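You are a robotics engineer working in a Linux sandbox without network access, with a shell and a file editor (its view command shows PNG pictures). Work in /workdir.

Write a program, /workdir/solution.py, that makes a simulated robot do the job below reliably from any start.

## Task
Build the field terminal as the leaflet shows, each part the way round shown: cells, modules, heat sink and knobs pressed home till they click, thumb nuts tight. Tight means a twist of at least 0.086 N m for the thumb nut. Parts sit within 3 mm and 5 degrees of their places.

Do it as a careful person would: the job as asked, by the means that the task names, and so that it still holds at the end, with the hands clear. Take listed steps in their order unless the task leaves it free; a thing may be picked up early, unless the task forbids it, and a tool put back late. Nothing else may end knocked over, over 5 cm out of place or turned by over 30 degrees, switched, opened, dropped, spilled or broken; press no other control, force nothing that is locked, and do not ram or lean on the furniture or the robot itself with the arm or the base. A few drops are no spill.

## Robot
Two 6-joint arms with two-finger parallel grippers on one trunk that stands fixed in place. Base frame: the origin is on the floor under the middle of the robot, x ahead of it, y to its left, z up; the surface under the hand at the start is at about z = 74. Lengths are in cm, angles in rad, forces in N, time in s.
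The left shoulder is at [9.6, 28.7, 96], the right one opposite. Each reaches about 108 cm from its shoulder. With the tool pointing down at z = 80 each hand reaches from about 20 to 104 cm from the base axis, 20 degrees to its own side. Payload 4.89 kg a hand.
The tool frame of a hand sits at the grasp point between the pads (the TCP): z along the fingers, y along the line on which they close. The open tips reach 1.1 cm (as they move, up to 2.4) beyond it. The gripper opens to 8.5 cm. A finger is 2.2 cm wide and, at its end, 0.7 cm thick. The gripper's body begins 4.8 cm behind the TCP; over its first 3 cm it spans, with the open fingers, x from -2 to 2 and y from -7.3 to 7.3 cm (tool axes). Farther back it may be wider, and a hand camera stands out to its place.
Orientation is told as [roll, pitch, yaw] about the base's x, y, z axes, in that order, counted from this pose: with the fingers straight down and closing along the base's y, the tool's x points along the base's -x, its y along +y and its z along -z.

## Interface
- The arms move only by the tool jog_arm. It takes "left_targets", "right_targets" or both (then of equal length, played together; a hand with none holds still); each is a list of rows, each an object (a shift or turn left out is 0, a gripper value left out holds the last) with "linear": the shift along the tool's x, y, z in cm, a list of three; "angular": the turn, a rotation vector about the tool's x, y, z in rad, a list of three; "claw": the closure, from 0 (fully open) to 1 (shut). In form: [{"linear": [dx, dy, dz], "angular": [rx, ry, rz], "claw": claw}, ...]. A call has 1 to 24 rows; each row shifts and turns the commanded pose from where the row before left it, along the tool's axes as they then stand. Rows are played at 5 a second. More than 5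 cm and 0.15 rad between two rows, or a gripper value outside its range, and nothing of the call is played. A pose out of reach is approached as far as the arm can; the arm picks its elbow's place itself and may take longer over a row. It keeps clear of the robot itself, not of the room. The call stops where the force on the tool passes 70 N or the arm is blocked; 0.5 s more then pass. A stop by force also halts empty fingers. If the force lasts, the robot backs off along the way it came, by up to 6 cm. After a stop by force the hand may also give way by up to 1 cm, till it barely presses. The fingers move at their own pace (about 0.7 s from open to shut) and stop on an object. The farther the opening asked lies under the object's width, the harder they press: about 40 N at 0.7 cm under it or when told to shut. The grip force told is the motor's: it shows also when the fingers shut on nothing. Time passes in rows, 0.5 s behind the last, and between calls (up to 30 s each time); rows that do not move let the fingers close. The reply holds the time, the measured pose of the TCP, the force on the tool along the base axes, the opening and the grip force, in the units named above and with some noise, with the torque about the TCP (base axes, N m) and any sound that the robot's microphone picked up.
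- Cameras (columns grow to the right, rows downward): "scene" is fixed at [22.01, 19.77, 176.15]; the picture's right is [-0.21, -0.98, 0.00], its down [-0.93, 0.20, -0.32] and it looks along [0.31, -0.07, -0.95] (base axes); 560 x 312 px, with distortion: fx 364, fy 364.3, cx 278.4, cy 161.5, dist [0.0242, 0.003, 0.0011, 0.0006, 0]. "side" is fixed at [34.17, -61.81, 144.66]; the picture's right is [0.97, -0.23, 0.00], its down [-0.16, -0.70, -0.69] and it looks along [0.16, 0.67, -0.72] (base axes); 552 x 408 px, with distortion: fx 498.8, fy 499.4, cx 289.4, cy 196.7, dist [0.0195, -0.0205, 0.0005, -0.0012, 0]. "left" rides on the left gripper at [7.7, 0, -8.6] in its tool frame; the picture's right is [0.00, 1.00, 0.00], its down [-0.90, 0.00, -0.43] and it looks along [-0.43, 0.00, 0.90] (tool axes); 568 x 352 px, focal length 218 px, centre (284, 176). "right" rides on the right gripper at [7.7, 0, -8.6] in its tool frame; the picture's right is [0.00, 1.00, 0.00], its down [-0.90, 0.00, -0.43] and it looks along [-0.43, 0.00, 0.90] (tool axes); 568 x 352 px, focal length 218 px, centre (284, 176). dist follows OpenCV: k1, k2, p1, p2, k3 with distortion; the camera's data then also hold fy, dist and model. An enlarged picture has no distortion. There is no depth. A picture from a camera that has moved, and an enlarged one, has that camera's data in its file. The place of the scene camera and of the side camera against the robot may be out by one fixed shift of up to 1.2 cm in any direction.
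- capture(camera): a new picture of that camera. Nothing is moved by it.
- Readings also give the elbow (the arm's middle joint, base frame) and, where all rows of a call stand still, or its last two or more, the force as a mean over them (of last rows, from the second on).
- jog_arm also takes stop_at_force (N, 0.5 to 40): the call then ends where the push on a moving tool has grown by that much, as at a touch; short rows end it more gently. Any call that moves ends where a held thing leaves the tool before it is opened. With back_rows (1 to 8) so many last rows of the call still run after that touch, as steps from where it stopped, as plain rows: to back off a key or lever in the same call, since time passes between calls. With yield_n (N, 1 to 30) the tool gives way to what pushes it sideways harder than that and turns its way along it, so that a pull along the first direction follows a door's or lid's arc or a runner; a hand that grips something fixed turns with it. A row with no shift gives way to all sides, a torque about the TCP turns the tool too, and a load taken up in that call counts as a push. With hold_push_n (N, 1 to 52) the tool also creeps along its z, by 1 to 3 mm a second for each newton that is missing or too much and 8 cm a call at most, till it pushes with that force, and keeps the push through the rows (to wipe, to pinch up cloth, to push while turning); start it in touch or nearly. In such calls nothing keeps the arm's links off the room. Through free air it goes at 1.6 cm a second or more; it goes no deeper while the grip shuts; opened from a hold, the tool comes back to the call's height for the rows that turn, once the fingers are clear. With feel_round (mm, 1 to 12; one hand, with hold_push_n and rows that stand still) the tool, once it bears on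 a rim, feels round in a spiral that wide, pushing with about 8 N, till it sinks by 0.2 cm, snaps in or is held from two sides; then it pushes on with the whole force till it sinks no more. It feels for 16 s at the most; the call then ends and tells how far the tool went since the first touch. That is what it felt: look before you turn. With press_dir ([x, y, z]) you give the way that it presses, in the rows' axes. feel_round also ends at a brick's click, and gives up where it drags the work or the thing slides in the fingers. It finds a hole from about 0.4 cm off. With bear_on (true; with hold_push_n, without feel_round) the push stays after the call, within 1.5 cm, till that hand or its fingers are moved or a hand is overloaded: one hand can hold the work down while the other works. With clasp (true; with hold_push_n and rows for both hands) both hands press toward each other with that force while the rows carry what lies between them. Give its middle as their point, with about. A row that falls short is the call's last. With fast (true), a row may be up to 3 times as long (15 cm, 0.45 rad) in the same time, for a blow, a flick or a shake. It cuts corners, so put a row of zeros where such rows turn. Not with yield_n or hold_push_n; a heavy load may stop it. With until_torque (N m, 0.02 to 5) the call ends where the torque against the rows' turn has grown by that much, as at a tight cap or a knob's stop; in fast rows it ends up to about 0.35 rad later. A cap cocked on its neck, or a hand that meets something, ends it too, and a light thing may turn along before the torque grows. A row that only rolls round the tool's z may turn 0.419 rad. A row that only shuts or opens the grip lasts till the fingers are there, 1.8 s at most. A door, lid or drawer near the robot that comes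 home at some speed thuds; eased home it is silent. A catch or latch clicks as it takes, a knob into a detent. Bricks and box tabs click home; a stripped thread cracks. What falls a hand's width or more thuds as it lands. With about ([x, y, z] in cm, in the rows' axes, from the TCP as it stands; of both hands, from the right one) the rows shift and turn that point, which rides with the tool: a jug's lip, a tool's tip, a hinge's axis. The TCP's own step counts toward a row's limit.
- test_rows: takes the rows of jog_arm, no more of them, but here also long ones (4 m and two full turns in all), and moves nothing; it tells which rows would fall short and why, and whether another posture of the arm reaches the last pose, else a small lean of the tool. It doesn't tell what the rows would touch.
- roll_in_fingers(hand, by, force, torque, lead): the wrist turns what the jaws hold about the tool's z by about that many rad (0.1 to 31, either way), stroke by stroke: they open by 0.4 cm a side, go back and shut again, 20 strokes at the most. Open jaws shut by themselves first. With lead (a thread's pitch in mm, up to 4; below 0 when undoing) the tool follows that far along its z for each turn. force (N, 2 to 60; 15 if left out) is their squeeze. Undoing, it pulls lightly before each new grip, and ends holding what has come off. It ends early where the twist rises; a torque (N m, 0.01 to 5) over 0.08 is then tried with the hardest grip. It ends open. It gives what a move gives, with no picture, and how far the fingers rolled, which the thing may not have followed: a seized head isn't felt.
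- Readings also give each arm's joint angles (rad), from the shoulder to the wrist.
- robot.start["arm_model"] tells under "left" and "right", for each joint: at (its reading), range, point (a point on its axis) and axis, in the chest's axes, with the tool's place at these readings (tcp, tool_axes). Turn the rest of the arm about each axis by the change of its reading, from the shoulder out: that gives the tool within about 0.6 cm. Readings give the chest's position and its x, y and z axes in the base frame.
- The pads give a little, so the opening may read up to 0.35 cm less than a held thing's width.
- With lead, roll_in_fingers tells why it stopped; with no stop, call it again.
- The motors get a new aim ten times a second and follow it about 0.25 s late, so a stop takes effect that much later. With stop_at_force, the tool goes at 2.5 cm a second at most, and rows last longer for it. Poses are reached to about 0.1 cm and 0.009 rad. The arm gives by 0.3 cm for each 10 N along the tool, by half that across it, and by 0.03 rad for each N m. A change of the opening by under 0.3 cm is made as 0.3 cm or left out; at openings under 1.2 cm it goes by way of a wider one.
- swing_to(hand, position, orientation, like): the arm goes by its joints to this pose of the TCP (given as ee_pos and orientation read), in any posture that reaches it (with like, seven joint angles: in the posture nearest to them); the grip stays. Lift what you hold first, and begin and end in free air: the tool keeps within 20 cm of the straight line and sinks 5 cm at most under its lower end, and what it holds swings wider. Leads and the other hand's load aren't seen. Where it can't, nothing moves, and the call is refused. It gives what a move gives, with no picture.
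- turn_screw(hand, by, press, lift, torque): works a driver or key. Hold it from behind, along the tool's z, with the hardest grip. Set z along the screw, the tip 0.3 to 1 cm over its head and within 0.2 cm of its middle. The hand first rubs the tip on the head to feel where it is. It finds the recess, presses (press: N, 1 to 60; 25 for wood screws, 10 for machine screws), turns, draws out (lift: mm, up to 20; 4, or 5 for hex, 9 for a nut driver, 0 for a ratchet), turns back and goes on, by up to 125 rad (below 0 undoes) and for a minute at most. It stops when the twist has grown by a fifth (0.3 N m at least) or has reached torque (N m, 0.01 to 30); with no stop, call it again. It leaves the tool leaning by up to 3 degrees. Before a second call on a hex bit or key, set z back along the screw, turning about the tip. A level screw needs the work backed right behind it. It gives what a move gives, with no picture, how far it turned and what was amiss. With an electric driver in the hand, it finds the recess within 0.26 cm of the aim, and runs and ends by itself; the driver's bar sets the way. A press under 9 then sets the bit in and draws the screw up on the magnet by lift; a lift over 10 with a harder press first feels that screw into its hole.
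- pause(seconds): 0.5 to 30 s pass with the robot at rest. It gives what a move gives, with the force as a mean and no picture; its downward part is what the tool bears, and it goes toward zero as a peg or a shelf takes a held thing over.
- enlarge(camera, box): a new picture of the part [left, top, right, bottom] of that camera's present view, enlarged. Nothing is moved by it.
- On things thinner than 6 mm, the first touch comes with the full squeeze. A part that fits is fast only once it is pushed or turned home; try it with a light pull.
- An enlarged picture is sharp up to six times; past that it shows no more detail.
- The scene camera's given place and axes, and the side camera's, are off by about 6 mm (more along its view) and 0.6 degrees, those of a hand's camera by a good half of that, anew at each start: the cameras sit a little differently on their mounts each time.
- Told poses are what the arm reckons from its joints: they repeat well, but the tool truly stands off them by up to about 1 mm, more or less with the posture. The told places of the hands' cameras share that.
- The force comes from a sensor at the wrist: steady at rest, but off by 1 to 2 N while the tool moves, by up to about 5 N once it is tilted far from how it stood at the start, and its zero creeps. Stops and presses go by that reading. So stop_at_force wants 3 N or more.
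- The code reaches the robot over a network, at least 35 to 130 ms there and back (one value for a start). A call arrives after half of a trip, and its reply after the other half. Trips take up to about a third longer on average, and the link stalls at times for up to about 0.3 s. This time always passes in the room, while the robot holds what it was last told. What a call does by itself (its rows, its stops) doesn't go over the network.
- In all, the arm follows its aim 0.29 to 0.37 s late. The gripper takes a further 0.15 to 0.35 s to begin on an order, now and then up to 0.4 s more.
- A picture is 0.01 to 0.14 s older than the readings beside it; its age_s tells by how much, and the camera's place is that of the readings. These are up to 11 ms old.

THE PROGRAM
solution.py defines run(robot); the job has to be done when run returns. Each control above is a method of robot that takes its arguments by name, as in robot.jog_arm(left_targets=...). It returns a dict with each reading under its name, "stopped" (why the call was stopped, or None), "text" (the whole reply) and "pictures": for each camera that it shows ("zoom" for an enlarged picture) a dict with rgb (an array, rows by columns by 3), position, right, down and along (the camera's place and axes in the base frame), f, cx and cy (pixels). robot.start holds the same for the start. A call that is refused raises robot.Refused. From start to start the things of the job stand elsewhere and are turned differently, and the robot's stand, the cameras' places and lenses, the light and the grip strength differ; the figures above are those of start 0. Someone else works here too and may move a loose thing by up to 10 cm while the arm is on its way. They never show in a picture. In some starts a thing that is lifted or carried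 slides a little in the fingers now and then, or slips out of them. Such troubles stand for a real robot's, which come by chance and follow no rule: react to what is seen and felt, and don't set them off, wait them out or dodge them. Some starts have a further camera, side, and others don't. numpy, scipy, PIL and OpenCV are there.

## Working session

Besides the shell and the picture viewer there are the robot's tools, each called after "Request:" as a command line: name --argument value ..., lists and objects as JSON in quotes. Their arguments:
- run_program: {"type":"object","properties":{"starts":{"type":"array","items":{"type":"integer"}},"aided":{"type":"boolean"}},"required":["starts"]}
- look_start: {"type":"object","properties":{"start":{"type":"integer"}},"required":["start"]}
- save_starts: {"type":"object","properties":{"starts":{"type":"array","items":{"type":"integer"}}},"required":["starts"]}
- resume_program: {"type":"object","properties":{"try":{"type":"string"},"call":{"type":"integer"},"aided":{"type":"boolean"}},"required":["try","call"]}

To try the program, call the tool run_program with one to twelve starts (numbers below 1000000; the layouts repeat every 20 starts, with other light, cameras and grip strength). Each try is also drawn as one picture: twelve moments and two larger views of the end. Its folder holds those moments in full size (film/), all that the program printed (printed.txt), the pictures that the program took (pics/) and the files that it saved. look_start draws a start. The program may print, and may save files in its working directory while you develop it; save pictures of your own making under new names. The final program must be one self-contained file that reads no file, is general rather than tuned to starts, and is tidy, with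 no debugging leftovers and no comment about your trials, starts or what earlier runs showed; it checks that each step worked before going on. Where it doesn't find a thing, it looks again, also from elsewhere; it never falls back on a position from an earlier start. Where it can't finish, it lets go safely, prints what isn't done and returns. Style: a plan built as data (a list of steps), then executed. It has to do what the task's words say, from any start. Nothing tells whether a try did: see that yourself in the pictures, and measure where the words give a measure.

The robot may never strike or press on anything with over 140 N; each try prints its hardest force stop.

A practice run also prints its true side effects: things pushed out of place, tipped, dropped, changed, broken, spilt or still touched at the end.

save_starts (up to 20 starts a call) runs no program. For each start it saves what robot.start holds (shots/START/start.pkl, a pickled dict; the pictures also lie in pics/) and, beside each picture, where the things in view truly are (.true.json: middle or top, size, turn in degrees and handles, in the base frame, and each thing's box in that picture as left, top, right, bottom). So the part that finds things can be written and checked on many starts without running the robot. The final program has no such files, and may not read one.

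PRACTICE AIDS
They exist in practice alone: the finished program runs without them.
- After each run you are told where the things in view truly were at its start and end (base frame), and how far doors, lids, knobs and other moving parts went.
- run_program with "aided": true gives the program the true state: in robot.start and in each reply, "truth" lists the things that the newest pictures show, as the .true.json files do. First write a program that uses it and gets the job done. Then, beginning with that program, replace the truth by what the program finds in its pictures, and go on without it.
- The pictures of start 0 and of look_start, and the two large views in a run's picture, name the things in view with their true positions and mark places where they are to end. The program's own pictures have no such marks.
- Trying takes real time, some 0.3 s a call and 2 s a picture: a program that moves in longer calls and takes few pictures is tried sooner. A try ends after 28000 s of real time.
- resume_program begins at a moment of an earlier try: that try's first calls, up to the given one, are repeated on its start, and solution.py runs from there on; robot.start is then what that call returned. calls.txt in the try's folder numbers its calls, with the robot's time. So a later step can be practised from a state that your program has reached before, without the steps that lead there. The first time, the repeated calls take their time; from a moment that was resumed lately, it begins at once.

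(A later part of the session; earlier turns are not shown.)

```bash
cd /workdir; cat dev/p4_room.py dev/p5_hand.py dev/p6_plan.py dev/p7_bench.py
```

```text
# ----------------------------------------------------------------------------
# What stands on the bench: heights from pictures taken at different places
# ----------------------------------------------------------------------------

def tall_points(views):
    """Points well above the bench on whose height the views agree."""
    heights = np.arange(TABLE, TABLE + 26, 0.4)
    patch = 1.6 * np.stack(np.meshgrid(np.arange(-2, 3), np.arange(-2, 3)), -1).reshape(-1, 2)
    greys = [np.log(cv2.GaussianBlur(view.rgb.astype(np.float32), (0, 0), 1.0).mean(2) + 20) for view in views]

    def pattern(grey, pixels):
        values = lookup(grey, pixels)[..., 0]
        values = values - values.mean(-1, keepdims=True)
        return values / np.sqrt((values ** 2).sum(-1, keepdims=True) + 0.002)

    found = []
    for view, grey in zip(views, greys):
        slope = np.hypot(*np.gradient(grey))
        rows, columns = np.nonzero((slope > 0.012) & (slope == cv2.dilate(slope, np.ones((7, 7), np.uint8))))
        pixels = np.c_[columns, rows][view.inside(np.c_[columns, rows], 4)]
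        pixels = pixels[view.shown(pixels)]
        if not len(pixels):
            continue
        own = pattern(grey, pixels[:, None] + patch)
        rays = view.rays((pixels[:, None] + patch).reshape(-1, 2)).reshape(len(pixels), 1, -1, 3)
        steps = rays / np.minimum(rays[..., 2:], -1e-3) * (heights - view.pose[2, 3])[:, None, None]
        points = (view.pose[:3, 3] + steps).astype(np.float32)
        middles = points[:, :, len(patch) // 2]
        total, count = np.zeros(middles.shape[:2]), np.zeros(middles.shape[:2])
        for other, other_grey in zip(views, greys):
            if other is not view:
                seen = other.shown(other.project(middles))
                if seen.any():
                    match = (pattern(other_grey, other.project(points[seen])) * own[np.nonzero(seen)[0]]).sum(-1)
                    total[seen] += np.maximum(match, 0)
                    count += seen
        score = total / 2
        best = score.argmax(1)
        rival = np.where(np.abs(heights - heights[best, None]) > 2.5, score, 0).max(1)
        judged = count[:, 0] > 0
        sure = judged & (score.max(1) > 0.8) & (score.max(1) > rival + 0.1) & (heights[best] > TABLE + 2.5)
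        found.append(middles[sure, best[sure]])
    found = np.vstack(found) if found else np.zeros((0, 3))
    return found[cKDTree(found).query_ball_point(found, 2.0, return_length=True) >= 4]


def hand_balls(opening):
    """The gripper, its camera and the wrist as balls (x, y, z, radius) in the tool frame."""
    tip, y = tip_reach(opening), opening / 2
    elbow = -6.2 - 0.3 * opening
    finger = [(-0.55, y + 0.6, tip - 0.6, 0.7), (0.55, y + 0.6, tip - 0.6, 0.7), (0, y + 0.9, tip - 2.3, 1.2),
              (0, y + 1.9, tip - 4.8, 1.4), (0, y / 2 + 4.2, (tip - 5 + elbow) / 2, 1.0), (0, 5.6 + 0.1 * y, elbow, 1.1),
              (0, y / 2 + 1, -5, 2.0)]
    body = [(0, 0, -9, 3.4), (0, 0, -13, 3.9), (7.7, 0, -10.5, 2.4), (4.5, 0, -12, 2.2), (-3.8, 0, -10.7, 2.1),
            (0, 0, -18, 4.3), (0, 0, -25, 5.5)]
    return np.array(finger + [(x, -y, z, r) for x, y, z, r in finger] + body)


class Skyline:
    """How far a point is from the columns under the tall points."""
    CORNER, CELL, COUNT = np.array([10.0, -80.0, TABLE]), 0.7, (160, 230, 56)

    def __init__(self, points):
        tops = np.full(self.COUNT[:2], -1)
        cells = np.round((points - self.CORNER) / self.CELL).astype(int)
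        cells = cells[((cells >= 0) & (cells < self.COUNT)).all(1)]
        np.maximum.at(tops, (cells[:, 0], cells[:, 1]), cells[:, 2])
        tops = ndimage.grey_closing(tops, size=7)
        tops[0, 0] = 0
        self.gaps = self.CELL * ndimage.distance_transform_edt(np.arange(self.COUNT[2]) > tops[..., None]).astype(np.float32)

    def gap(self, points):
        cells = np.moveaxis((points - self.CORNER) / self.CELL, -1, 0)
        return ndimage.map_coordinates(self.gaps, cells, order=1, mode='nearest')


def box_gap(points, pose, bounds):
    local = apply(inv(pose), points)
    return np.linalg.norm(np.maximum(np.maximum(bounds.min(0) - local, local - bounds.max(0)), 0), axis=-1)
# ----------------------------------------------------------------------------
# The hands
# ----------------------------------------------------------------------------

CAMERA = np.array([7.7, 0.0, -8.6])
CAMERA_TILT = 0.445
FULL_OPEN = 8.5


class Trouble(Exception):
    """Something did not go as planned, and may be tried again."""


class Stuck(Exception):
    """The work can't go on."""


def tool_at(x, y, z, yaw=0.0, pitch=0.0):
    return shift(x, y, z) @ turn(z=yaw) @ turn(y=pitch) @ DOWN


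def camera_at(x, y, z, yaw=0.0, pitch=0.0):
    return tool_at(x, y, z, yaw, pitch) @ shift(*-CAMERA)


def raised(pose, by):
    return shift(z=by) @ pose


class Hand:
    def __init__(self, robot, side, sounds):
        self.robot, self.side, self.sounds = robot, side, sounds
        self.sign = 1 if side == 'left' else -1
        self.base = apply(shift(*robot.start['chest position']), robot.start['arm_model'][side]['point'][0])
        self.rest = tool_at(40, self.sign * 52, 106)
        self.mount = np.eye(4)
        self.load, self.bumped = None, False
        self.read(robot.start)
        self.aim = self.pose

    def call(self, control, **arguments):
        try:
            return getattr(self.robot, control)(**arguments)
        except self.robot.Refused as refusal:
            raise Trouble(f'{control} was refused: {refusal}') from refusal

    def read(self, reply):
        self.pose = shift(*reply[self.side + '_ee_pos'])
        self.pose[:3, :3] = Rotation.from_euler('xyz', reply[self.side + '_orientation']).as_matrix() @ DOWN[:3, :3]
        self.force = np.array(reply[self.side + '_ft_force'])
        self.opening = reply[self.side + '_grip_width']
        self.squeeze = reply[self.side + '_gripper_force']
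        self.stopped = reply['stopped']
        if reply.get('heard'):
            self.sounds.append(str(reply['heard']))

    def wrist_middle(self, place):
        """The yaw at which the last joint stands in the middle of its range."""
        out = (place - self.base)[:2]
        return np.arctan2(out[1], out[0]) + self.sign * np.arcsin(13.3 / max(np.linalg.norm(out), 14.0))

    def yaw_of(self, pose):
        middle = self.wrist_middle(pose[:3, 3])
        return middle + wrap(heading(pose @ DOWN) - middle)

    def wrist_spare(self, pose):
        return 3.05 - abs(self.yaw_of(pose) - self.wrist_middle(pose[:3, 3]))

    def reaches(self, pose):
        wrist = apply(pose, (0, 0, -24.2)) - self.base
        out = np.sqrt(max(wrist[0] ** 2 + wrist[1] ** 2 - 13.3 ** 2, 0))
        return out > 18 and np.hypot(out - 9.5, wrist[2]) < 81 and self.wrist_spare(pose) > 0

    def play(self, poses, opening=None, rest=1, **options):
        """Plays one row for each pose and then `rest` still ones. False if the call was stopped."""
        poses = list(poses) + [poses[-1] if len(poses) else self.aim] * rest
        for first in range(0, len(poses), 24):
            rows, path = [], [self.aim] + poses[first:first + 24]
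            for before, after in zip(path, path[1:]):
                step = inv(before) @ after
                rows.append({'linear': step[:3, 3].round(5).tolist(), 'angular': rotvec(step).round(6).tolist()})
            if opening is not None:
                rows[0]['claw'] = float(np.clip(1 - opening / FULL_OPEN, 0, 1))
            self.read(self.call('jog_arm', **{self.side + '_targets': rows}, **options))
            self.aim = path[-1]
            if self.stopped or 'hold_push_n' in options:
                self.settle(0.0)
            if self.stopped:
                return False
        return True

    def settle(self, slack=0.2):
        """Takes the measured pose for the commanded one where the two have come apart."""
        self.aim = self.aim.copy()
        if np.linalg.norm((self.aim - self.pose)[:3, 3]) > slack:
            self.aim[:3, 3] = self.pose[:3, 3]
        if np.linalg.norm(rotvec(self.aim @ inv(self.pose))) > 0.015:
            self.aim[:3, :3] = self.pose[:3, :3]

    def line(self, start, goal, stride=4.5):
        """Poses along a straight, eased move; the wrist turns the way that its range allows."""
        yaws = np.array([self.yaw_of(start), self.yaw_of(goal)])
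        leans = np.array([rotvec(turn(z=-yaw) @ pose @ DOWN) for yaw, pose in zip(yaws, (start, goal))])
        swing = abs(yaws[1] - yaws[0]) + np.linalg.norm(leans[1] - leans[0])
        count = int(np.ceil(max(np.linalg.norm(goal[:3, 3] - start[:3, 3]) / stride, swing / 0.145, 1e-3)))
        pace = np.r_[0.3, 0.7, np.ones(count - 1), 0.7, 0.3] if count > 2 else np.ones(count)
        return [shift(*(start[:3, 3] + s * (goal[:3, 3] - start[:3, 3]))) @ turn(z=yaws[0] + s * (yaws[1] - yaws[0]))
                @ turn(*(leans[0] + s * (leans[1] - leans[0]))) @ DOWN for s in np.cumsum(pace) / pace.sum()]

    def move(self, *goals, opening=None, stride=4.5, rest=2, **options):
        poses, start = [], self.aim
        for goal in goals:
            poses += self.line(start, goal, stride)
            start = goal
        if not self.play(poses, opening, rest, **options):
            self.bumped = self.bumped or 'left the tool' not in self.stopped
            raise Trouble(f'the {self.side} arm was stopped: {self.stopped}')
        if rest >= 2:
            self.settle()

    def feel(self, goal, force=8, stride=0.5, rest=0):
        """Moves gently towards the goal. False if something was touched on the way."""
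        return self.play(self.line(self.aim, goal, stride), rest=rest, stop_at_force=force)

    def fingers(self, opening):
        self.play([], opening, rest=4)

    def holding(self):
        return self.load is not None and self.squeeze > 8 and -0.45 < self.opening - self.load.grip.width < 0.35

    def part(self):
        """Where the held part is."""
        return self.pose @ self.load.pose

    def clutter(self):
        return [(gripper_shape(self.opening), self.pose)]

    def look(self, points=None, margin=12):
        """A picture of this hand's camera, enlarged to show these points."""
        if points is None:
            picture = self.call('capture', camera=self.side)['pictures'][self.side]
        else:
            lens = self.pose @ shift(*CAMERA) @ turn(y=-CAMERA_TILT) @ turn(z=np.pi / 2) @ self.mount
            local = apply(inv(lens), points)
            pixels = (284, 176) + 218.2 * local[:, :2] / np.maximum(local[:, 2:], 1.0)
            return self.look_at_box(*(pixels.min(0) - margin), *(pixels.max(0) + margin))
        return View(picture, self.mount, self.clutter())

    def look_at_box(self, left, top, right, bottom):
        width = np.clip(max(right - left, (bottom - top) * 568 / 352), 95, 568)
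        size = np.array([width, width * 352 / 568])
        corner = np.clip(np.array([left + right, top + bottom]) / 2 - size / 2, 0, (568, 352) - size)
        area = [int(round(v)) for v in (*corner, *(corner + size))]
        picture = self.call('enlarge', camera=self.side, box=area)['pictures']['zoom']
        return View(picture, self.mount, self.clutter())
# ----------------------------------------------------------------------------
# The plan
# ----------------------------------------------------------------------------

@dataclass(frozen=True)
class Grip:
    """A way to hold a part: the tool's turn about the part's z, the part's width between the pads, the height of
    the fingertips over what it rests on, and the tool's lean about the closing line. With a grip that `fits`,
    the part can be put into the case; the others only serve to move it."""
    kind: Kind
    turn: float
    width: float
    tip: float
    fits: bool = True
    offset: float = 0.0
    tumble: int = 0
    lean: float = 0.0

    def ground(self):
        return shift(y=self.offset) @ turn(z=self.turn) @ self.kind.ground(self.tumble)

    def pose(self, above=0.0):
        """The tool in the part's frame."""
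        corner = shift(x=-0.7 * np.sign(self.lean), z=above + self.tip + 1.1 * abs(np.sin(self.lean)))
        return self.ground() @ corner @ turn(y=self.lean) @ shift(z=tip_reach(self.width)) @ DOWN

    def variants(self):
        """This grip with the tool leaning, and for the part tipped over."""
        for tumble in sorted({0} | {sign * t for t in self.kind.looks for sign in (1, -1)} - {-2}):
            for lean in (0, -0.25, 0.25, -0.5, 0.5) + ((-0.85, 0.85) if tumble else ()):
                yield replace(self, tumble=tumble, lean=lean, tip=0.2 if tumble else self.tip,
                              fits=self.fits and not tumble and not lean)


def grips(kind, first, count, *more, **named):
    return [Grip(kind, first + k * TURN / count, *more, **named) for k in range(count)]


GRIPS = [*grips(RADIO, TURN / 4, 2, 2.4, 0.17), *grips(RADIO, 0, 2, 3.2, 0.17, fits=False),
         *grips(PROCESSOR, 0, 2, 3.2, 0.17), *grips(PROCESSOR, TURN / 4, 2, 4.2, 0.17, fits=False),
         *grips(CELL, 0, 2, 1.82, 0.62), *grips(CELL, TURN / 4, 2, 6.5, 0.4, fits=False),
         *grips(SPEAKER, 0, 24, 2.6, 0.66),
         *grips(SINK, 0, 4, 2.6, 0.4),
         *grips(DISPLAY, 0, 2, 5.4, 0.2),
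         *grips(KEYBOARD, 0, 2, 5.4, 0.2),
         *grips(PLATE, 0, 2, 3.7, 0.3, offset=0.085),
         *grips(KNOB, 0, 24, 1.8, 0.3),
         *grips(NUT, 0, 24, 1.57, 0.33)]


@dataclass(frozen=True)
class Step:
    """One part to fit. Its underside ends at `seat` in the case's frame, and meets its guides `entry` above
    that; `inside` above the seat it is surely in them. It is then laid down, clicked home or screwed tight."""
    name: str
    kind: Kind
    seat: tuple
    entry: float
    inside: float
    finish: str
    turns: tuple = (0.0,)
    roll: float = 0.0
    pin: float = 0.0


ANY_TURN = tuple(np.arange(12) * TURN / 12)
PLAN = [Step('radio module', RADIO, (2.8, 4.8, FLOOR), 0.37, 0.3, 'click'),
        Step('processor module', PROCESSOR, (-2.3, 4.8, FLOOR), 0.37, 0.3, 'click'),
        Step('front cell', CELL, (0, -6.2, 0.66), 1.27, 0.85, 'click', roll=-0.3),
        Step('back cell', CELL, (0, -3.1, 0.66), 1.27, 0.85, 'click', roll=-0.2),
        Step('speaker', SPEAKER, (0, 0.3, FLOOR), 0.5, 0.25, 'lay', (TURN / 4, -TURN / 4)),
        Step('heat sink', SINK, (-2.0, 4.8, FLOOR + 0.72), 0.3, 0.27, 'click', tuple(np.arange(4) * TURN / 4)),
        Step('display', DISPLAY, (0, 4.1, 2.65), 0.5, 0.22, 'lay', (0, TURN / 2)),
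        Step('keyboard', KEYBOARD, (0, -4.1, 2.65), 0.5, 0.22, 'lay'),
        Step('face plate', PLATE, (0, 0, RIM + 0.05), 1.6, 0.18, 'lay')]
PLAN += [Step(f'knob {n}', KNOB, (x, y, 4.25), SHAFT_TOP - 4.25, 0.45, 'click', ANY_TURN, pin=0.6)
         for n, (x, y) in enumerate(SHAFTS, 1)]
PLAN += [Step(f'thumb nut {n}', NUT, (x, y, 4.2), STUD_TOP - 4.2, 0.6, 'screw', ANY_TURN, pin=0.5)
         for n, (x, y) in enumerate(STUDS, 1)]
# ----------------------------------------------------------------------------
# What is known of the bench, and free ways across it
# ----------------------------------------------------------------------------

@dataclass(eq=False)
class Load:
    """A part between the fingers, its pose in the tool frame, and how often it may yet be tried in this grip."""
    kind: Kind
    grip: Grip
    pose: np.ndarray
    tries: int


class Bench:
    def __init__(self):
        self.case, self.built, self.done = None, list(CASE.solids), []
        self.spots, self.views = [], []
        self.skyline = Skyline(np.zeros((0, 3)))

    def wanted(self):
        return Counter(step.kind for step in PLAN if step not in self.done)

    def add(self, step):
        self.done.append(step)
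        self.built += [solid.moved(shift(*step.seat)) for solid in step.kind.solids]

    def scene(self):
        return [(self.built, self.case)]

    def candidates(self, kind):
        return sorted((spot for spot in self.spots if spot.kind is kind), key=lambda spot: -spot.score)

    def loose(self):
        """The spots that most likely hold the parts still to be fitted."""
        return [spot for kind, count in self.wanted().items() for spot in self.candidates(kind)[:count]]

    def enter(self, spot):
        self.spots = [s for s in self.spots if s.kind is not spot.kind or distance(s.pose, spot.pose) > 1.4] + [spot]

    def known(self, spot):
        """Whether this is a part that is fitted already, or another one that lies where it always did."""
        poses = [self.case @ shift(*step.seat) for step in self.done if step.kind is spot.kind]
        poses += [other.pose for other in self.loose() if other.sure and other.kind is spot.kind]
        middle = shift(*spot.kind.middle)
        return any(distance(pose @ middle, spot.pose @ middle) < 1.2 for pose in poses)

    def hidden(self, view, point):
        """Whether the case or something tall stands between the camera and this point."""
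        ray = point + np.arange(0, 26, 0.4)[:, None] * unit(view.pose[:3, 3] - point)
        return self.skyline.gap(ray).min() < 0.2 or box_gap(ray, self.case, CASE.look.bounds * (1, 1, 0.7)).min() == 0

    def take_stock(self, stations):
        """Finds the tall things and the loose parts in the views of a survey."""
        self.views = [views[0] for views in stations]
        tall = np.vstack([tall_points(views) for views in stations])
        self.skyline = Skyline(tall[(box_gap(tall, self.case, CASE.look.bounds) > 2) & (tall[:, 2] > TABLE + 3.2)])
        seen = [spot for kind in self.wanted() for spot in kind.sightings(stations, self.hidden) if spot.score > 0.45]
        for spot in seen:
            rivals = [other.score for other in seen if other.kind is not spot.kind
                      and box_gap(spot.pose[:3, 3], other.pose, other.kind.look.bounds) < 0.3 + other.kind.lift]
            score = spot.score - 2 * (max([spot.score] + rivals) - spot.score)
            if score > 0.45:
                self.spots.append(replace(spot, score=score, sure=score > 0.78))

    def clearance(self, poses, opening, load=None, ignore=None, closely=False):
        """The least gap between the hand, at these poses, and the things on the bench.
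        The case counts as a closed box unless it is looked at `closely`."""
        balls = hand_balls(opening)
        if load:
            balls = np.vstack([balls, np.c_[load.kind.corners(load.pose), np.zeros(8)]])
        points = np.array([apply(pose, balls[:, :3]) for pose in poses])
        gaps = [self.skyline.gap(points)]
        gaps += [box_gap(points, s.pose, s.kind.look.bounds) + 0.5 for s in self.loose() if s.sure and s is not ignore]
        if closely:
            gaps.append(solid_gap(apply(inv(self.case), points), self.built) + 0.3)
        elif self.case is not None:
            gaps.append(box_gap(points, self.case, CASE.look.bounds * (1, 1, 1.1)) + 0.5)
        return float((np.min(gaps, axis=0) - balls[:, 3]).min())

    def route(self, hand, goal):
        """The least gap on the way to the goal, and waypoints as low and as direct as the things in between allow."""
        start, routes = hand.aim, []
        ends = min(self.clearance([pose], hand.opening, hand.load) for pose in (start, goal))
        for rise, out, back in sorted(product((0, 4, 9, 15, 22), (0, 6, 13), (0, 6, 13)), key=sum):
            height = min(start[2, 3], goal[2, 3]) + rise
            first, last = (raised(pose, max(height - pose[2, 3], 0)) for pose in (start, goal))
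            points = [first, shift(x=-out) @ first, shift(x=-back) @ last, last, goal]
            points = [b for a, b in zip([start] + points, points) if not np.allclose(a, b)] or [goal]
            poses = [pose for a, b in zip([start] + points, points) for pose in hand.line(a, b, 2.0)]
            if all(hand.reaches(pose) for pose in points[:-1]):
                routes.append((self.clearance(poses, hand.opening, hand.load), points))
                if routes[-1][0] > min(2.0, ends - 0.1):
                    break
        return max(routes, key=lambda route: route[0], default=(0, [goal]))

    def bare(self, points):
        """Whether the survey showed nothing but the bench at these points."""
        votes = np.zeros(len(points))
        for view in self.views:
            pixels = view.project(points)
            red, yellow, light = lookup(balanced(view), pixels).T
            votes += view.shown(pixels) * np.where((np.hypot(red, yellow) < 0.035) & (light > 5.9), 1, -1)
        return votes > 0

    def open_place(self, kind, hand):
        """A point of the bench, close to the hand, with room for this part and the fingers."""
        x, y = np.meshgrid(np.arange(36, 76, 1.5), hand.sign * np.arange(-10, 41, 1.5))
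        points = np.c_[x.ravel(), y.ravel(), np.full(x.size, TABLE)]
        things = [(self.case, CASE)] + [(spot.pose, spot.kind) for spot in self.loose()]
        room = np.min([box_gap(points, pose, other.look.bounds) for pose, other in things], axis=0) - kind.look.radius
        room = np.minimum(room, self.skyline.gap(points) - 7)
        around = spread_places((0, 0), kind.look.radius + 1.5, 0.7, [0])[:, :3]
        order = np.argsort(np.linalg.norm(points[:, :2] - hand.pose[:2, 3], axis=1) - 15 * np.minimum(room, 4))
        return next((points[i] for i in order if self.bare(points[i] + around).all()), points[order[0]])
```

```bash
cd /workdir; sed -n 1,330p dev/p8_job.py
```

```text
# ----------------------------------------------------------------------------
# The work
# ----------------------------------------------------------------------------

STATIONS = [(38, -28), (58, -28), (78, -28), (78, 5), (58, 5), (38, 5), (38, 38), (58, 38), (78, 38)]
CARRY = TABLE + 6.5
COARSE, FINE = ((0.6, 0.4), (0.25, 0.15, 0.1, 0.06)), ((0.3, 0.2), (0.15, 0.1, 0.06))
NUDGES = [(0, 0), (0, 0)] + [(r * np.cos(a), r * np.sin(a)) for r in (0.09, 0.18) for a in np.arange(4) * TURN / 4 + 9 * r]
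TIGHT = 0.15
CONFIRMED, URGENT = 2.0, 3.0


def freedom(kind, slide, sink, tip, spin):
    """How far a part's pose may be off, without the turns that leave its look the same."""
    return np.array([slide, slide, sink, 0 if kind is CELL else tip, tip, spin if kind.period else 0])


def best_fit(fits):
    return max(fits, key=lambda result: result[1])


class Job:
    def __init__(self, robot):
        self.bench, self.sounds = Bench(), []
        self.hands = self.left, self.right = Hand(robot, 'left', self.sounds), Hand(robot, 'right', self.sounds)
        self.hand = self.right

    # Getting about

    def go(self, goal, opening=None):
        """Travels to the goal: gently with a load, and by feel where there is little room."""
        hand = self.hand
        gap, points = self.bench.route(hand, goal)
        guard = {'stop_at_force': 15} if gap < 0.6 or hand.bumped else {}
        hand.move(*points, opening=opening, stride=2.2 if hand.load else 4.5, **guard)

    def use(self, hand):
        if hand is not self.hand:
            self.go(self.hand.rest)
            self.hand = hand

    def lift(self):
        """Straight up, till the fingers and their load are above the case."""
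        hand = self.hand
        lowest = apply(hand.aim, list(product((-1.1, 1.1), (0,), (2.6,))))[:, 2].min()
        if hand.load:
            lowest = min(lowest, hand.load.kind.corners(hand.aim @ hand.load.pose)[:, 2].min())
        if lowest < CARRY - 0.1:
            hand.move(raised(hand.aim, CARRY - lowest), stride=1.5)

    def hover(self, x, y, dx, dy):
        """Takes the camera high above the bench, this far aside of a place that it is to see."""
        pitch = 0.06 - np.arctan2(max(x - 69, 0), 42)
        self.go(camera_at(max(min(x, 69) + dx, 33), y + dy, TABLE + 42, 0, pitch))

    def lookout(self, tool, opening):
        """A pose over the given one from which the camera looks down on the part."""
        poses = [raised(tool @ shift(x=-aside), rise) for aside in (6, 3, 0) for rise in (9, 12, 15)]
        poses = [pose for pose in poses if self.hand.reaches(pose)] or [raised(tool, 8)]
        return max(poses, key=lambda pose: min(self.bench.clearance([pose], opening), 1.5))

    # Looking

    def prepare(self):
        self.left.move(self.left.rest)
        for _ in range(2):
            stations = self.photograph()
            for sighting in CASE.sightings(stations)[:2]:
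                self.bench.case = sighting.pose
                if self.calibrate(self.left) and self.calibrate(self.right):
                    self.bench.take_stock(stations)
                    note_stock(self.bench)
                    return
        raise Stuck('the case is not to be seen')

    def photograph(self):
        """Three neighbouring views of each part of the bench."""
        stations = []
        for x, y in STATIONS:
            self.use(self.left if y > 20 else self.right)
            stations.append([])
            for dx, dy in ((0, 0), (-4, 2), (-2, -3.4)):
                self.hover(x, y, dx, dy)
                stations[-1].append(self.hand.look_at_box(114, 0, 454, 211))
        return stations

    def calibrate(self, hand):
        """Finds how the hand's camera sits on its mount, from views all round the case."""
        bench = self.bench
        self.use(hand)
        for _ in range(2):
            views = []
            middle = bench.case[:3, 3] + (0, 0, 2)
            for yaw, pitch in ((-2.36, 0), (-0.79, 0), (-0.79, -0.45), (0.79, -0.45), (0.79, 0), (2.36, 0)):
                yaw, slant = yaw + hand.wrist_middle(middle), 0.15 - pitch
                sight = np.array([np.cos(yaw) * np.sin(slant), np.sin(yaw) * np.sin(slant), -np.cos(slant)])
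                self.go(camera_at(*(middle - 23 * sight), yaw, pitch))
                views.append(hand.look(CASE.corners(bench.case, 0.5), 0))
            x = start = np.r_[np.zeros(6), bench.case[:2, 3], heading(bench.case)]
            spread = np.array([0.5] * 3 + [0.01] * 3 + [2, 2, 0.2])
            for reaches in ((1.2, 0.8, 0.5), (0.3, 0.2, 0.1, 0.06)):
                groups = [Edges(view, CASE.solids, on_table(*x[6:]), 0.3) for view in views]
                x, share = solve(groups, lambda x, view: inv(view.told @ twist(x[:6])) @ on_table(*x[6:]),
                                 x, start, spread, reaches)
                hand.mount[:] = twist(x[:6])
            note('calibrated', hand.side, x, share)
            if share > 0.72:
                bench.case = on_table(*x[6:])
                return True
            hand.mount[:] = np.eye(4)
            self.search_case()
        return False

    def search_case(self):
        """Looks for the case round the place where it stood."""
        bench, look = self.bench, Look(self.bench.built, TURN, 0.2)
        self.hover(*bench.case[:2, 3], -6, 0)
        view = self.case_view(12)
        score, place = look.search([view], spread_places(bench.case[:2, 3], 11, look.step, look.yaws[::2]))
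        note('searched case', score, place)
        bench.case = on_table(*place)

    def case_view(self, pad=0.0):
        hand = self.hand
        view = hand.look(apply(self.bench.case, CASE.look.bounds + np.sign(CASE.look.bounds) * (pad, pad, 0)), 0)
        if hand.load:
            view.clutter.append((hand.load.kind.solids, hand.part()))
        return view

    def measure_case(self, views, around=()):
        """Updates the case's pose. False if the views don't show it where it was."""
        bench = self.bench
        level = on_table(*bench.case[:2, 3], heading(bench.case))
        pose, share = fit(views, bench.built, level, (1, 1, 0.15, 0.003, 0.003, 0.1), ((1.0, 0.6),) + FINE, 0.2, around)
        note('  case', six(inv(bench.case) @ pose), share)
        if share > 0.55:
            bench.case = pose
        return share > 0.55

    def confirm(self, spot):
        """Looks closely at the part or, failing that, at its like nearby. Returns the spot and the view."""
        hand, kind = self.hand, spot.kind
        nearby = [seen for seen in kind.sightings([[hand.look()]], self.bench.hidden)
                  if seen.score > 0.55 and distance(seen.pose, spot.pose) < 12 and not self.bench.known(seen)]
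        nearby.sort(key=lambda seen: 0.3 * (distance(seen.pose, spot.pose) > 3) - seen.score)
        note('  nearby', [(round(float(s.score), 2), *s.pose[:2, 3].round(1).tolist()) for s in nearby[:4]])
        for seen in nearby[:2] + [spot]:
            view = hand.look(kind.corners(seen.pose, 1.2))
            if kind.period:
                guess = seen.pose @ turn(z=kind.period * round(wrap(heading(spot.pose) - heading(seen.pose)) / kind.period))
            else:
                guess = shift(*seen.pose[:3, 3])
            guesses = [guess] + ([guess @ shift(y=2.3) @ turn(z=np.pi)] if kind is RADIO else [])
            pose, share = best_fit(fit([view], kind.solids, g, freedom(kind, 1, 0, 0, 0.2), COARSE, 0.1) for g in guesses)
            note('  close look', six(inv(spot.pose) @ pose), share)
            if share > 0.68:
                return Spot(kind, pose, CONFIRMED, sure=True), view
        return None, None

    def views_of(self, site, points):
        views = []
        for dx, dy in ((0, 0), (-12, 9), (-12, -9)):
            self.hover(*site[:2], dx, dy)
            views.append(self.hand.look(points))
        return views

    def fit_anyhow(self, views, spot):
        """The spot that suits the views best when the part may also be tilted or lie the other way round."""
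        kind, spread = spot.kind, freedom(spot.kind, 0.8, 0.8, 0.3, 0.3)
        middle = shift(*kind.middle)
        centre = shift(*apply(spot.pose, kind.middle))
        twins = [spot.pose] + ([centre @ turn(z=np.pi) @ inv(centre) @ spot.pose] if kind.period or abs(spot.pose[2, 2]) < 0.7 else [])
        leans = [np.zeros(3)] + [0.35 * sign * np.eye(3)[axis] for axis in (0, 1) for sign in (1, -1) if spread[3 + axis]]
        pose, share = best_fit(fit(views, kind.solids, twin @ middle @ turn(*lean) @ inv(middle), spread, COARSE,
                                   0.08 + 0.02 * kind.look.radius, self.bench.scene()) for twin in twins for lean in leans)
        return Spot(kind, pose, share)

    def search(self, kind, site):
        """Looks from three sides for a part that may lie anyhow near the site. Returns its spot, if it is there."""
        bench = self.bench
        if self.hand.sign * site[1] < -14:
            self.use(self.left if self.hand is self.right else self.right)
        site = np.r_[site[:2], TABLE + 2]
        views = self.views_of(site, site + (8 + kind.look.radius) * np.array(list(product((-1, 1), (-1, 1), (0,)))))
        if distance(shift(*site), bench.case) < 16:
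            self.measure_case(views)
        strays = [spot for spot in kind.strays(views, site, 9) if spot.score > 0.3 and not bench.known(spot)]
        fits = [(self.fit_anyhow(views, spot), spot) for spot in strays[:8]]
        for f, s in fits: note('   stray', s.score, s.pose[:3, 3], f.score, f.pose[:3, 3], tilt(f.pose))
        fits = [(found.score * spot.score ** 0.3, found) for found, spot in fits if found.score > 0.45 and not bench.known(found)]
        if not fits:
            return None
        likeliest = max(fits, key=lambda entry: entry[0])[1]
        views = self.views_of(site, kind.corners(likeliest.pose, 1.0))
        rivals = [spot for spot in strays if distance(spot.pose @ shift(*kind.middle), likeliest.pose @ shift(*kind.middle)) < 1.2]
        found = [self.fit_anyhow(views, spot) for spot in [likeliest] + rivals[:4]]
        for f in found: note('   closer', f.score, f.pose[:3, 3], tilt(f.pose), heading(f.pose))
        spot = max(found, key=lambda spot: spot.score - 0.01 * tilt(spot.pose))
        if spot.score < 0.55:
            return None
        if tilt(spot.pose) < 0.15 and abs(spot.pose[2, 3] - TABLE - kind.lift) < 0.3:
            return Spot(kind, on_table(*spot.pose[:2, 3], heading(spot.pose), kind.lift), URGENT, sure=True)
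        return replace(spot, score=URGENT)

    # Picking a part up

    def grasp_for(self, spot, barred):
        """The hand and grip that take this part best; a grip fit for the case is preferred."""
        choices = []
        for hand, grip in product(self.hands, chain(*(grip.variants() for grip in GRIPS if grip.kind is spot.kind))):
            tool, slope = spot.pose @ grip.pose(), tilt(spot.pose @ grip.ground())
            if grip in barred or slope > 0.8 or tilt(tool @ DOWN) > 0.95:
                continue
            if hand.sign * tool[1, 3] < -14 or not hand.reaches(raised(tool, 8)):
                continue
            poses = [spot.pose @ grip.pose(above) for above in (0, 1, 2, 5, 8)]
            gap = self.bench.clearance(poses, self.opening_for(spot, grip), ignore=spot, closely=not spot.sure)
            merit = min(gap, 1.2) + 0.03 * min(gap, 5) + 0.9 * (grip.fits and spot.sure) - 0.5 * abs(tool[2, 1])
            merit -= 0.3 * abs(wrap(grip.tumble * TURN / 4 + grip.lean)) + 0.3 * (hand.wrist_spare(tool) < 0.25) + 0.3 * slope
            merit += 0.02 * hand.wrist_spare(tool) + 0.003 * hand.sign * tool[1, 3] + 0.04 * (hand is self.hand)
            choices.append((merit, hand, grip, gap))
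        if not choices:
            raise Stuck(f'the {spot.kind.name} is out of reach')
        note('  grasp', *[(c[1].side, round(c[2].turn, 2), c[2].tumble, c[2].lean, round(c[3], 1)) for c in [max(choices, key=lambda c: c[0])]])
        return max(choices, key=lambda choice: choice[0])[1:3]

    @staticmethod
    def opening_for(spot, grip):
        return min(grip.width + (1.4 if spot.sure else 0.9), FULL_OPEN)

    def pick(self, kind):
        """Takes hold of a part of this kind, wherever it lies."""
        bench, barred, surveys = self.bench, [], 0
        for _ in range(24):
            if not bench.candidates(kind):
                if surveys == 2:
                    break
                surveys += 1
                bench.spots += [spot for spot in kind.sightings(self.photograph(), bench.hidden) if spot.score > 0.45][:4]
                bench.spots.append(Spot(kind, bench.case, 0.7))
                note_stock(bench)
            expected = bench.candidates(kind)[0]
            if (self.pick_upright if expected.sure else self.pick_stray)(expected, barred):
                return
        raise Stuck(f'no {kind.name} could be picked up')

    def pick_upright(self, expected, barred):
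        bench = self.bench
        hand, grip = self.grasp_for(expected, barred)
        opening = self.opening_for(expected, grip)
        self.use(hand)
        self.go(self.lookout(expected.pose @ grip.pose(), opening), opening)
        bench.spots.remove(expected)
        spot, view = self.confirm(expected)
        bench.enter(spot or replace(expected, score=URGENT, sure=False))
        if spot is None or distance(spot.pose, expected.pose) > 1.0 or abs(heading(inv(expected.pose) @ spot.pose)) > 0.2:
            barred.clear()
            return False
        return self.grasp(spot, grip, [view], barred)

    def pick_stray(self, expected, barred):
        bench = self.bench
        spot = self.search(expected.kind, expected.pose[:3, 3])
        bench.spots.remove(expected)
        if spot is None:
            if expected.score == URGENT:
                bench.spots = [other for other in bench.spots if other.sure or other.kind is not expected.kind]
            return False
        bench.enter(spot)
        if spot.sure:
            return False
        hand, grip = self.grasp_for(spot, barred)
        self.use(hand)
        return self.grasp(spot, grip, [], barred)

    def grasp(self, spot, grip, views, barred):
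        """Comes down round the part and, if it is still there, shuts the fingers on it."""
        hand, bench, kind = self.hand, self.bench, spot.kind
        opening, tool = self.opening_for(spot, grip), spot.pose @ grip.pose()
        self.go(spot.pose @ grip.pose(7), opening)
        if not (hand.feel(spot.pose @ grip.pose(1.5), rest=2) and hand.feel(raised(tool, (hand.aim - hand.pose)[2, 3]), rest=2)):
            note('  touched on the way down', (hand.pose - tool)[:3, 3])
            if spot.sure or distance(hand.pose, tool) > 0.35:
                barred += [variant for other in GRIPS if other.kind is kind and abs(wrap(other.turn - grip.turn)) < 0.4
                           for variant in other.variants() if (variant.tumble, variant.lean) == (grip.tumble, grip.lean)]
                self.lift()
                return False
            hand.move(raised(hand.aim, 0.1))
        view = hand.look(kind.corners(spot.pose, 0.5))
        slack = freedom(kind, 0.3, 0, 0, 0.05) if spot.sure else freedom(kind, 0.3, 0.3, 0.1, 0.1)
        pose, there = fit([view], kind.solids, spot.pose, slack, FINE, 0.1, bench.scene())
        if views:
            pose = fit(views + [view], kind.solids, spot.pose, freedom(kind, 1, 0.1, 0, 0.2), FINE[1:], 0.1)[0]
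        note('  at grasp', six(inv(spot.pose) @ pose), there, 'tool', (hand.pose - tool)[:3, 3])
        if there > (0.5 if spot.sure else 0.35):
            hand.fingers(max(grip.width - 1.0, 0.0))
            hand.load = Load(kind, grip, inv(hand.pose) @ pose, tries=2 if grip.fits and (spot.sure or kind.large) else 0)
            note('  shut', hand.opening, hand.squeeze, hand.force)
            if hand.holding():
                bench.spots.remove(spot)
                self.measure_load()
                return True
            hand.load = None
            hand.fingers(opening)
        self.lift()
        return False

    def measure_load(self, margin=0.7):
        """Updates the pose of the part between the fingers, in which it may have slid.
        Returns the view, or None if that doesn't show the part."""
        hand, kind, scene = self.hand, self.hand.load.kind, self.bench.scene()
        pose = hand.part()
        view = hand.look(kind.corners(pose, margin))

        def fitted(guess, *spread):
            return fit([view], kind.solids, guess, freedom(kind, *spread), FINE, 0.08, scene)

        found = fitted(pose, 0.3, 0.01, 0.003, 0.05)
        sunk = best_fit(fitted(raised(pose, -drop), 0.04, 0.2, 0.003, 0.02) for drop in (0, 0.3, 0.6, -0.3))
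        free = fit([view], kind.solids, sunk[0], freedom(kind, 0.4, 0.3, 0.1, 0.05), COARSE, 0.08, scene)
        note('  load', *[f'{six(inv(pose) @ f[0])[:3]}/{f[1]:.2f}' for f in (found, sunk, free)], six(inv(pose) @ free[0])[3:])
        if abs((sunk[0] - pose)[2, 3]) > 0.15 and sunk[1] > found[1] - 0.03:
            found = sunk
        if free[1] > found[1] + (-0.01 if kind.large else 0.08):
            found = free
        if found[1] < 0.5:
            return None
        hand.load.pose = inv(hand.pose) @ found[0]
        return view
```

```bash
cd /workdir; sed -n 330,600p dev/p8_job.py; cat dev/x_rec.py dev/x_drop.py dev/replay.py
```

```text
    def put_down(self):
        """Sets the part down where there is room, as upright as the tool can hold it."""
        hand, bench = self.hand, self.bench
        load, kind = hand.load, hand.load.kind
        self.lift()
        place, up = bench.open_place(kind, hand), (DOWN @ load.pose)[:3, 2]
        pitch = np.clip(-np.arctan2(up[0], up[2]), -0.87, 0.87)
        tools = []
        for swing in (0, 1, -1, 2, -2, 3, -3, 4):
            tool = tool_at(0, 0, 0, hand.yaw_of(hand.aim) + swing * TURN / 8, pitch)
            corners = kind.corners(tool @ load.pose)
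            tools.append(shift(*(place - np.r_[corners.mean(0)[:2], corners[:, 2].min()])) @ tool)
        tool = max(tools, key=lambda tool: (hand.reaches(raised(tool, 7)) and hand.wrist_spare(tool) > 0.4,
                                            min(bench.clearance([tool], load.grip.width + 1.4), 2)))
        self.go(raised(tool, CARRY - TABLE))
        if hand.feel(raised(tool, 1.8)):
            hand.feel(raised(tool, -0.6), 5, 0.15)
        pose = hand.part()
        note('  put down', pose[:3, 3], tilt(pose), pitch)
        if hand.holding() and tilt(pose) < 0.2 and not kind.lift:
            bench.enter(Spot(kind, on_table(*pose[:2, 3], heading(pose)), URGENT, sure=True))
        else:
            bench.enter(Spot(kind, pose, URGENT))
        hand.load = None
        hand.fingers(min(load.grip.width + 1.4, FULL_OPEN))
        self.lift()

    def let_go(self):
        """Puts down whatever is held, or notes where it was lost, and takes the hand up."""
        hand = self.hand
        if hand.holding():
            self.put_down()
        elif hand.load:
            self.bench.enter(Spot(hand.load.kind, hand.part(), URGENT))
            hand.load = None
        self.lift()

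    def fetch(self, step):
        """Ends holding the part in a grip with which it can be fitted."""
        for _ in range(7):
            if self.hand.holding() and (self.hand.load.tries or self.in_guides(step)):
                return
            self.let_go()
            self.pick(step.kind)
        raise Stuck(f'the {step.name} could not be gripped well')

    # Fitting a part

    def misfit(self, step, pose):
        """How far a part is from its place: sideways, upward and by the angle."""
        kind, middle = step.kind, shift(*step.kind.middle)
        off = inv(self.bench.case @ shift(*step.seat) @ middle) @ pose @ middle
        slant = abs(np.arcsin(off[2, 0])) if kind is CELL else tilt(off)
        return np.hypot(*off[:2, 3]), off[2, 3], max(slant, abs(wrap(heading(off), kind.period)) if kind.period else 0)

    def in_guides(self, step):
        aside, above, angle = self.misfit(step, self.hand.part())
        return aside < 0.4 and above < step.inside and angle < 0.15

    def seat_for(self, step):
        """The part's pose in the case, turned about its own axis as suits the hand."""
        hand, bench, load = self.hand, self.bench, self.hand.load
        base = shift(*step.seat) @ shift(*step.kind.middle) @ turn(x=step.roll) @ shift(*-step.kind.middle)
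        own = 0.0 if step.kind.period else heading(DOWN @ load.pose)

        def merit(seat):
            tool = bench.case @ seat @ inv(load.pose)
            gap = bench.clearance([raised(tool, 6)], hand.opening)
            return min(gap, 1.5) + min(hand.wrist_spare(tool), 0.4) * 5 + 0.1 * hand.wrist_spare(tool)

        return max((base @ turn(z=own + angle) for angle in step.turns), key=merit)

    def approach(self, step):
        """Brings the part over its seat. Returns the seat, and a view each of the case and the seat from the way there."""
        hand, bench, load = self.hand, self.bench, self.hand.load
        self.lift()
        for _ in range(3):
            seat = self.seat_for(step)
            tool = bench.case @ seat @ inv(load.pose)
            self.go(self.lookout(raised(tool, CARRY - TABLE - step.seat[2] - 9), hand.opening))
            views = [self.case_view()]
            if self.measure_case(views):
                if step.pin:
                    views.append(hand.look(step.kind.corners(bench.case @ seat, 0.3)))
                self.go(raised(bench.case @ seat @ inv(load.pose), CARRY - TABLE - step.seat[2]))
                return seat, views
            self.search_case()
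        raise Trouble('the case is not to be seen')

    def pin_offset(self, step, views):
        """How far the pin that takes the part stands from where the case's pose puts it."""
        hand, bench = self.hand, self.bench
        solids = pin(*step.seat[:2], step.pin, step.seat[2] + 0.1, step.seat[2] + step.entry)
        around = [(PLATE.solids, bench.case @ shift(z=RIM + 0.05))]
        views[-1].clutter.append((step.kind.solids, hand.part()))
        pose, share = fit(views, solids, bench.case, (0.1, 0.1, 0.05, 0, 0, 0), ((0.15, 0.1), (0.08, 0.05)), 0.05, around)
        note('  pin', six(inv(bench.case) @ pose), share)
        return pose @ inv(bench.case) if share > 0.5 else np.eye(4)

    def align(self, goal):
        """Brings the part to this pose. The joints stick a little, so the hand comes in
        the same way each time and corrects its aim by what it missed the time before."""
        hand, load = self.hand, self.hand.load
        aim = goal @ inv(load.pose)
        side = 0.35 * unit(np.cross((0, 0, 1), aim[:3, 3] - hand.base))
        for gain in (1.0, 0.8, 0.7, 0.7, 0.7):
            above = raised(aim, 0.6)
            aside = shift(*side) @ above @ turn(0.015, 0.015, 0.015)
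            if not hand.play(hand.line(hand.aim, aside, 1.0) + [aside, above, above, raised(aim, 0.3), aim], rest=2):
                raise Trouble(f'the {hand.side} arm was stopped: {hand.stopped}')
            pose = hand.part()
            miss = (load.kind.corners(pose) - load.kind.corners(goal))[:, :2]
            if np.linalg.norm(miss, axis=1).max() < 0.04 + 0.002 * load.kind.look.radius:
                break
            aim = aim @ load.pose @ twist(gain * np.r_[(inv(pose) @ goal)[:3, 3], rotvec(inv(pose) @ goal)]) @ inv(load.pose)
        note('  align', (pose - goal)[:3, 3], rotvec(pose @ inv(goal)))

    def push(self, force):
        hand = self.hand
        hand.play([], rest=6, hold_push_n=force, press_dir=(-hand.aim[2, :3]).round(4).tolist())

    def back_out(self, step):
        hand = self.hand
        hand.move(raised(hand.aim, step.entry + 1.0 - self.misfit(step, hand.part())[1]), stride=0.5, rest=0)

    def insert(self, step):
        """Lowers the part into its guides."""
        hand, bench, load = self.hand, self.bench, self.hand.load
        load.tries -= 1
        seat, earlier = self.approach(step)
        for dx, dy in NUDGES:
            if not hand.feel(raised(bench.case @ seat @ inv(load.pose), step.entry + 1.6), rest=2):
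                raise Trouble(f'the {step.name} was stopped on its way down: {hand.stopped}')
            view = hand.holding() and self.measure_load(1.3 if step.pin else 0.7)
            if not view:
                load.tries = 0
                raise Trouble(f'the {step.name} is not in the fingers as it should be')
            if not self.measure_case([self.case_view()] + earlier[:1]):
                raise Trouble('the case is not where it was')
            target = shift(dx, dy) @ bench.case @ seat
            if step.pin:
                target = self.pin_offset(step, earlier[1:] + [view]) @ target
            earlier = []
            self.align(raised(target, step.entry + 0.3))
            hand.feel(raised(hand.aim, -step.entry - 0.6), 5, 0.12)
            note('  touch', (hand.part() - target)[:3, 3], hand.force)
            if hand.holding() and (step.finish == 'lay' or not self.in_guides(step)):
                self.push(8)
                note('  push', (hand.part() - target)[:3, 3], hand.force)
            if not hand.holding():
                raise Trouble(f'the {step.name} left the fingers')
            if self.in_guides(step) or self.clicked():
                return
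            self.back_out(step)
        raise Trouble(f'the {step.name} does not go in')

    def clicked(self):
        return any('snap' in sound or 'click' in sound for sound in self.sounds)

    def lay(self, step):
        self.release(0.4)

    def click(self, step):
        """Presses the part, harder and harder, till it is heard to click."""
        for force in (15, 25, 35, 45):
            if not self.clicked():
                self.push(force)
                note('  push', force, self.misfit(step, self.hand.part())[1], self.hand.force)
        if not self.clicked():
            self.back_out(step)
            raise Trouble(f'the {step.name} does not click')
        self.release(0.8 if step.pin else 0.4)

    def screw(self, step):
        """Runs the nut down its stud and makes sure that it stands up to the twist."""
        hand, bench, load = self.hand, self.bench, self.hand.load
        for _ in range(7):
            hand.read(hand.call('roll_in_fingers', hand=hand.side, by=25, force=15, torque=TIGHT, lead=0.8))
            hand.aim, stiff = hand.pose, hand.stopped
            if hand.opening < 1.0:
                raise Trouble(f'the {step.name} came off its stud')
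            guess = shift(*hand.part()[:3, 3])
            pose, share = fit([hand.look(NUT.corners(guess, 1.0))], NUT.solids, guess, (0.5, 0.5, 0.1, 0, 0, 0),
                              COARSE, 0.08, bench.scene())
            note('  rolled', stiff, six(inv(guess) @ pose), share, 'height', pose[2, 3] - TABLE, guess[2, 3] - TABLE)
            pose = pose if share > 0.5 else guess
            hand.move(tool_at(*pose[:2, 3], pose[2, 3] + load.grip.pose()[2, 3], hand.yaw_of(hand.pose)), stride=0.5)
            load.pose = inv(hand.pose) @ pose
            if stiff and self.resists():
                return self.release(0.8)
        raise Stuck(f'the {step.name} does not come tight')

    def resists(self):
        hand = self.hand
        if hand.yaw_of(hand.aim) - hand.wrist_middle(hand.aim[:3, 3]) < -2.4:
            hand.move(hand.aim @ turn(z=-1.0))
        hand.fingers(0.0)
        stopped = not hand.play([hand.aim @ turn(z=0.03 * k) for k in range(1, 17)], rest=0, until_torque=TIGHT)
        note('  twist', stopped, hand.opening)
        hand.fingers(hand.load.grip.width + 0.8)
        return stopped

    def release(self, gap):
        hand = self.hand
        width, hand.load = hand.load.grip.width, None
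        hand.fingers(width + gap)
        hand.move(hand.aim @ shift(z=-2.5), stride=0.7, rest=0)
        self.lift()

    def inspect(self, step):
        """Checks by sight that the part sits in its place."""
        hand, bench, kind = self.hand, self.bench, step.kind

        def in_place(pose, slack):
            return (np.abs(self.misfit(step, pose)) < slack * np.array([0.25, 0.25, 0.07])).all()

        self.go(self.lookout(raised(hand.aim, -9), hand.opening))
        self.measure_case([self.case_view()], [(kind.solids, bench.case @ shift(*step.seat))])
        seat = bench.case @ shift(*step.seat)
        pose, share = fit([hand.look(kind.corners(seat, 0.8))], kind.solids, seat, freedom(kind, 0.3, 0.1, 0.05, 0.05),
                          FINE, 0.08, bench.scene())
        note('  seated', six(inv(seat) @ pose), share)
        if share > 0.55 and in_place(pose, 1):
            return
        spot, felt = self.search(kind, seat[:3, 3]), step.finish != 'lay'
        if in_place(spot.pose, 2.5 if felt else 1) if spot else felt:
            return
        bench.enter(spot or Spot(kind, seat, URGENT))
        self.sounds.clear()
        raise Trouble(f'the {step.name} is not in its place')

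    def do(self, step):
        self.sounds.clear()
        for _ in range(9):
            try:
                note('=====', step.name)
                self.fetch(step)
                if not self.in_guides(step):
                    self.insert(step)
                {'lay': self.lay, 'click': self.click, 'screw': self.screw}[step.finish](step)
                self.inspect(step)
                return self.bench.add(step)
            except Trouble as trouble:
                note('TROUBLE', str(trouble))
        raise Stuck(f'the {step.name} could not be fitted')

    def withdraw(self):
        for _ in range(3):
            try:
                self.let_go()
                return self.go(self.hand.rest)
            except Trouble as trouble:
                print(f'While clearing the hands: {trouble}.')


def run(robot):
    job = Job(robot)
    try:
        job.prepare()
        for step in PLAN:
            job.do(step)
    except (Trouble, Stuck) as reason:
        print(f'Stopped: {reason}.')
    job.withdraw()
    left_over = [step.name for step in PLAN if step not in job.bench.done]
    print('Not done: ' + ', '.join(left_over) if left_over else 'The terminal is built.')
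import pickle, time, traceback
class Recorder:
    def __init__(self, robot):
        self.robot, self.start, self.Refused, self.log = robot, robot.start, robot.Refused, []
        self.n = 0; self.t = 0
    def __getattr__(self, name):
        def call(**k):
            r = getattr(self.robot, name)(**k); self.n += 1; self.t = r.get('time_s', self.t)
            s = dict(r); s['pictures'] = {c: {**p, 'rgb': cv2.imencode('.png', p['rgb'])[1]} for c, p in r.get('pictures', {}).items()}
            self.log.append((name, k, s))
            if r['stopped'] and not any(w in r['stopped'] for w in ('as far along','twist at the','torque grew')): note('   STOP', r['stopped'][:120])
            if r.get('heard'): note('   HEARD', r['heard'])
            return r
        return call
    def save(self):
        s = {k: v for k, v in self.start.items() if k != 'pictures'}
        pickle.dump((s, self.log), open('log.pkl', 'wb'))
REC = None; OUT = open('notes.txt', 'w')
np.set_printoptions(precision=2, suppress=True, linewidth=200)
def note(*a):
    print(f'[{REC.n} {REC.t:.0f}s]' if REC else '', *[round(float(v), 2) if isinstance(v, (float, np.floating)) else v[:17] if isinstance(v, str) and ('as far along' in v or 'twist at' in v) else v for v in a], file=OUT, flush=True)
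def six(p): return np.r_[p[:3, 3], rotvec(p)]
def note_stock(bench):
    for kind, n in bench.wanted().items(): note(kind.name, [(round(float(s.score), 2), *s.pose[:2, 3].round(1).tolist()) for s in bench.candidates(kind)[:n + 1]])
_run = run
def run(robot):
    global REC
    REC = Recorder(robot)
    try: _run(REC)
    except Exception: print(traceback.format_exc()[-900:])
    finally: REC.save()
# practice only: lets parts fall on purpose during a carry, and leaves the nuts loose
_move = Hand.move; DROPPED = set(); STEP = [None]; RNG = [None]
_do = Job.do
def do(self, step):
    STEP[0] = step; RNG[0] = RNG[0] or np.random.default_rng(int(abs(self.bench.case[0, 3]) * 1000))
    try: _do(self, step)
    except Stuck as e:
        note('GAVE UP', str(e)); self.withdraw(); self.bench.done.append(step)
Job.do = do
_approach = Job.approach
def approach(self, step):
    rng, hand, bench = RNG[0], self.hand, self.bench
    if step.name not in DROPPED and rng.random() < DROP_RATE:
        DROPPED.add(step.name); self.lift()
        tool = bench.case @ self.seat_for(step) @ inv(hand.load.pose)
        goal = raised(shift(*rng.uniform(-3, 3, 2)) @ tool, CARRY - TABLE - step.seat[2] + 0.5)
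        poses = hand.line(hand.aim, goal, 2.2); k = max(int(len(poses) * rng.uniform(0.35, 1.0)) - 2, 1)
        tip = rng.choice([0, 0, 0.4, 0.7]) * (not step.kind.large) * rng.choice([-1, 1])
        first = raised(poses[k - 1], 2 * abs(tip)) @ turn(y=tip)
        self.go(first)
        hand.play([shift(*(p - poses[k - 1])[:3, 3]) @ first for p in poses[k:k + 3]] or [first], hand.opening + 1.5, rest=3)
        note('DROPPED', hand.pose[:3, 3], tip)
        raise Trouble('dropped on purpose')
    return _approach(self, step)
Job.approach = approach
DROP_RATE = 0.6
def screw(self, step): self.release(0.8)
Job.screw = screw
_inspect = Job.inspect
Job.inspect = lambda self, step: None if step.finish == 'screw' else _inspect(self, step)
"replays a logged run through the program that made it, collecting every fit"
import sys,pickle,cv2,numpy as np,os
run=sys.argv[1]; src=open(f'/workdir/runs/{run}/solution.py').read(); src=src[:src.index('import pickle, time, traceback')]
import types; M=types.ModuleType('sol'); sys.modules['sol']=M; G=M.__dict__; G['note']=lambda *a:None; G['six']=lambda p:0; exec(compile(src,'sol','exec'),G)
start,L=pickle.load(open(f'/workdir/runs/{run}/log.pkl','rb'))
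class Fake:
    Refused=KeyError; n=0
    def __init__(s): s.start=start
    def __getattr__(s,name):
        def call(**k):
            nm,kk,r=L[s.n]; s.n+=1; assert nm==name,(s.n,nm,name)
            r=dict(r); r['pictures']={c:{**p,'rgb':cv2.imdecode(p['rgb'],1),'n':s.n} for c,p in r['pictures'].items()}; return r
        return call
V=G['View']; vi=V.__init__
def init(s,p,*a): vi(s,p,*a); s.n=p['n']; s.opening=J[0].hand.opening
V.__init__=init
F=Fake(); out=[]; f0=G['fit']; kinds={id(k.solids):k.name for k in G['GRIPS']}
def fit(views,solids,pose,spread,rounds,spacing,around=()):
    r=f0(views,solids,pose,spread,rounds,spacing,around); fr=sys._getframe(1)
    out.append(dict(kind=kinds.get(id(solids),fr.f_code.co_name),where=fr.f_code.co_name,guess=pose,pose=r[0],share=r[1],n=F.n,case=J[0].bench.case,built=len(J[0].bench.built),
      views=[dict(n=v.n,pose=v.pose,tool=v.clutter[0][1],opening=v.opening) for v in views])); return r
G['fit']=fit; J=[]; ji=G['Job'].__init__
def jinit(s,r): ji(s,r); J.append(s)
G['Job'].__init__=jinit
try: G['run'](F)
except Exception as e: print('ended',F.n,repr(e)[:200])
pickle.dump(out,open(f'/workdir/runs/{run}/fits.pkl','wb')); print(run,len(out),F.n,len(L))
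```

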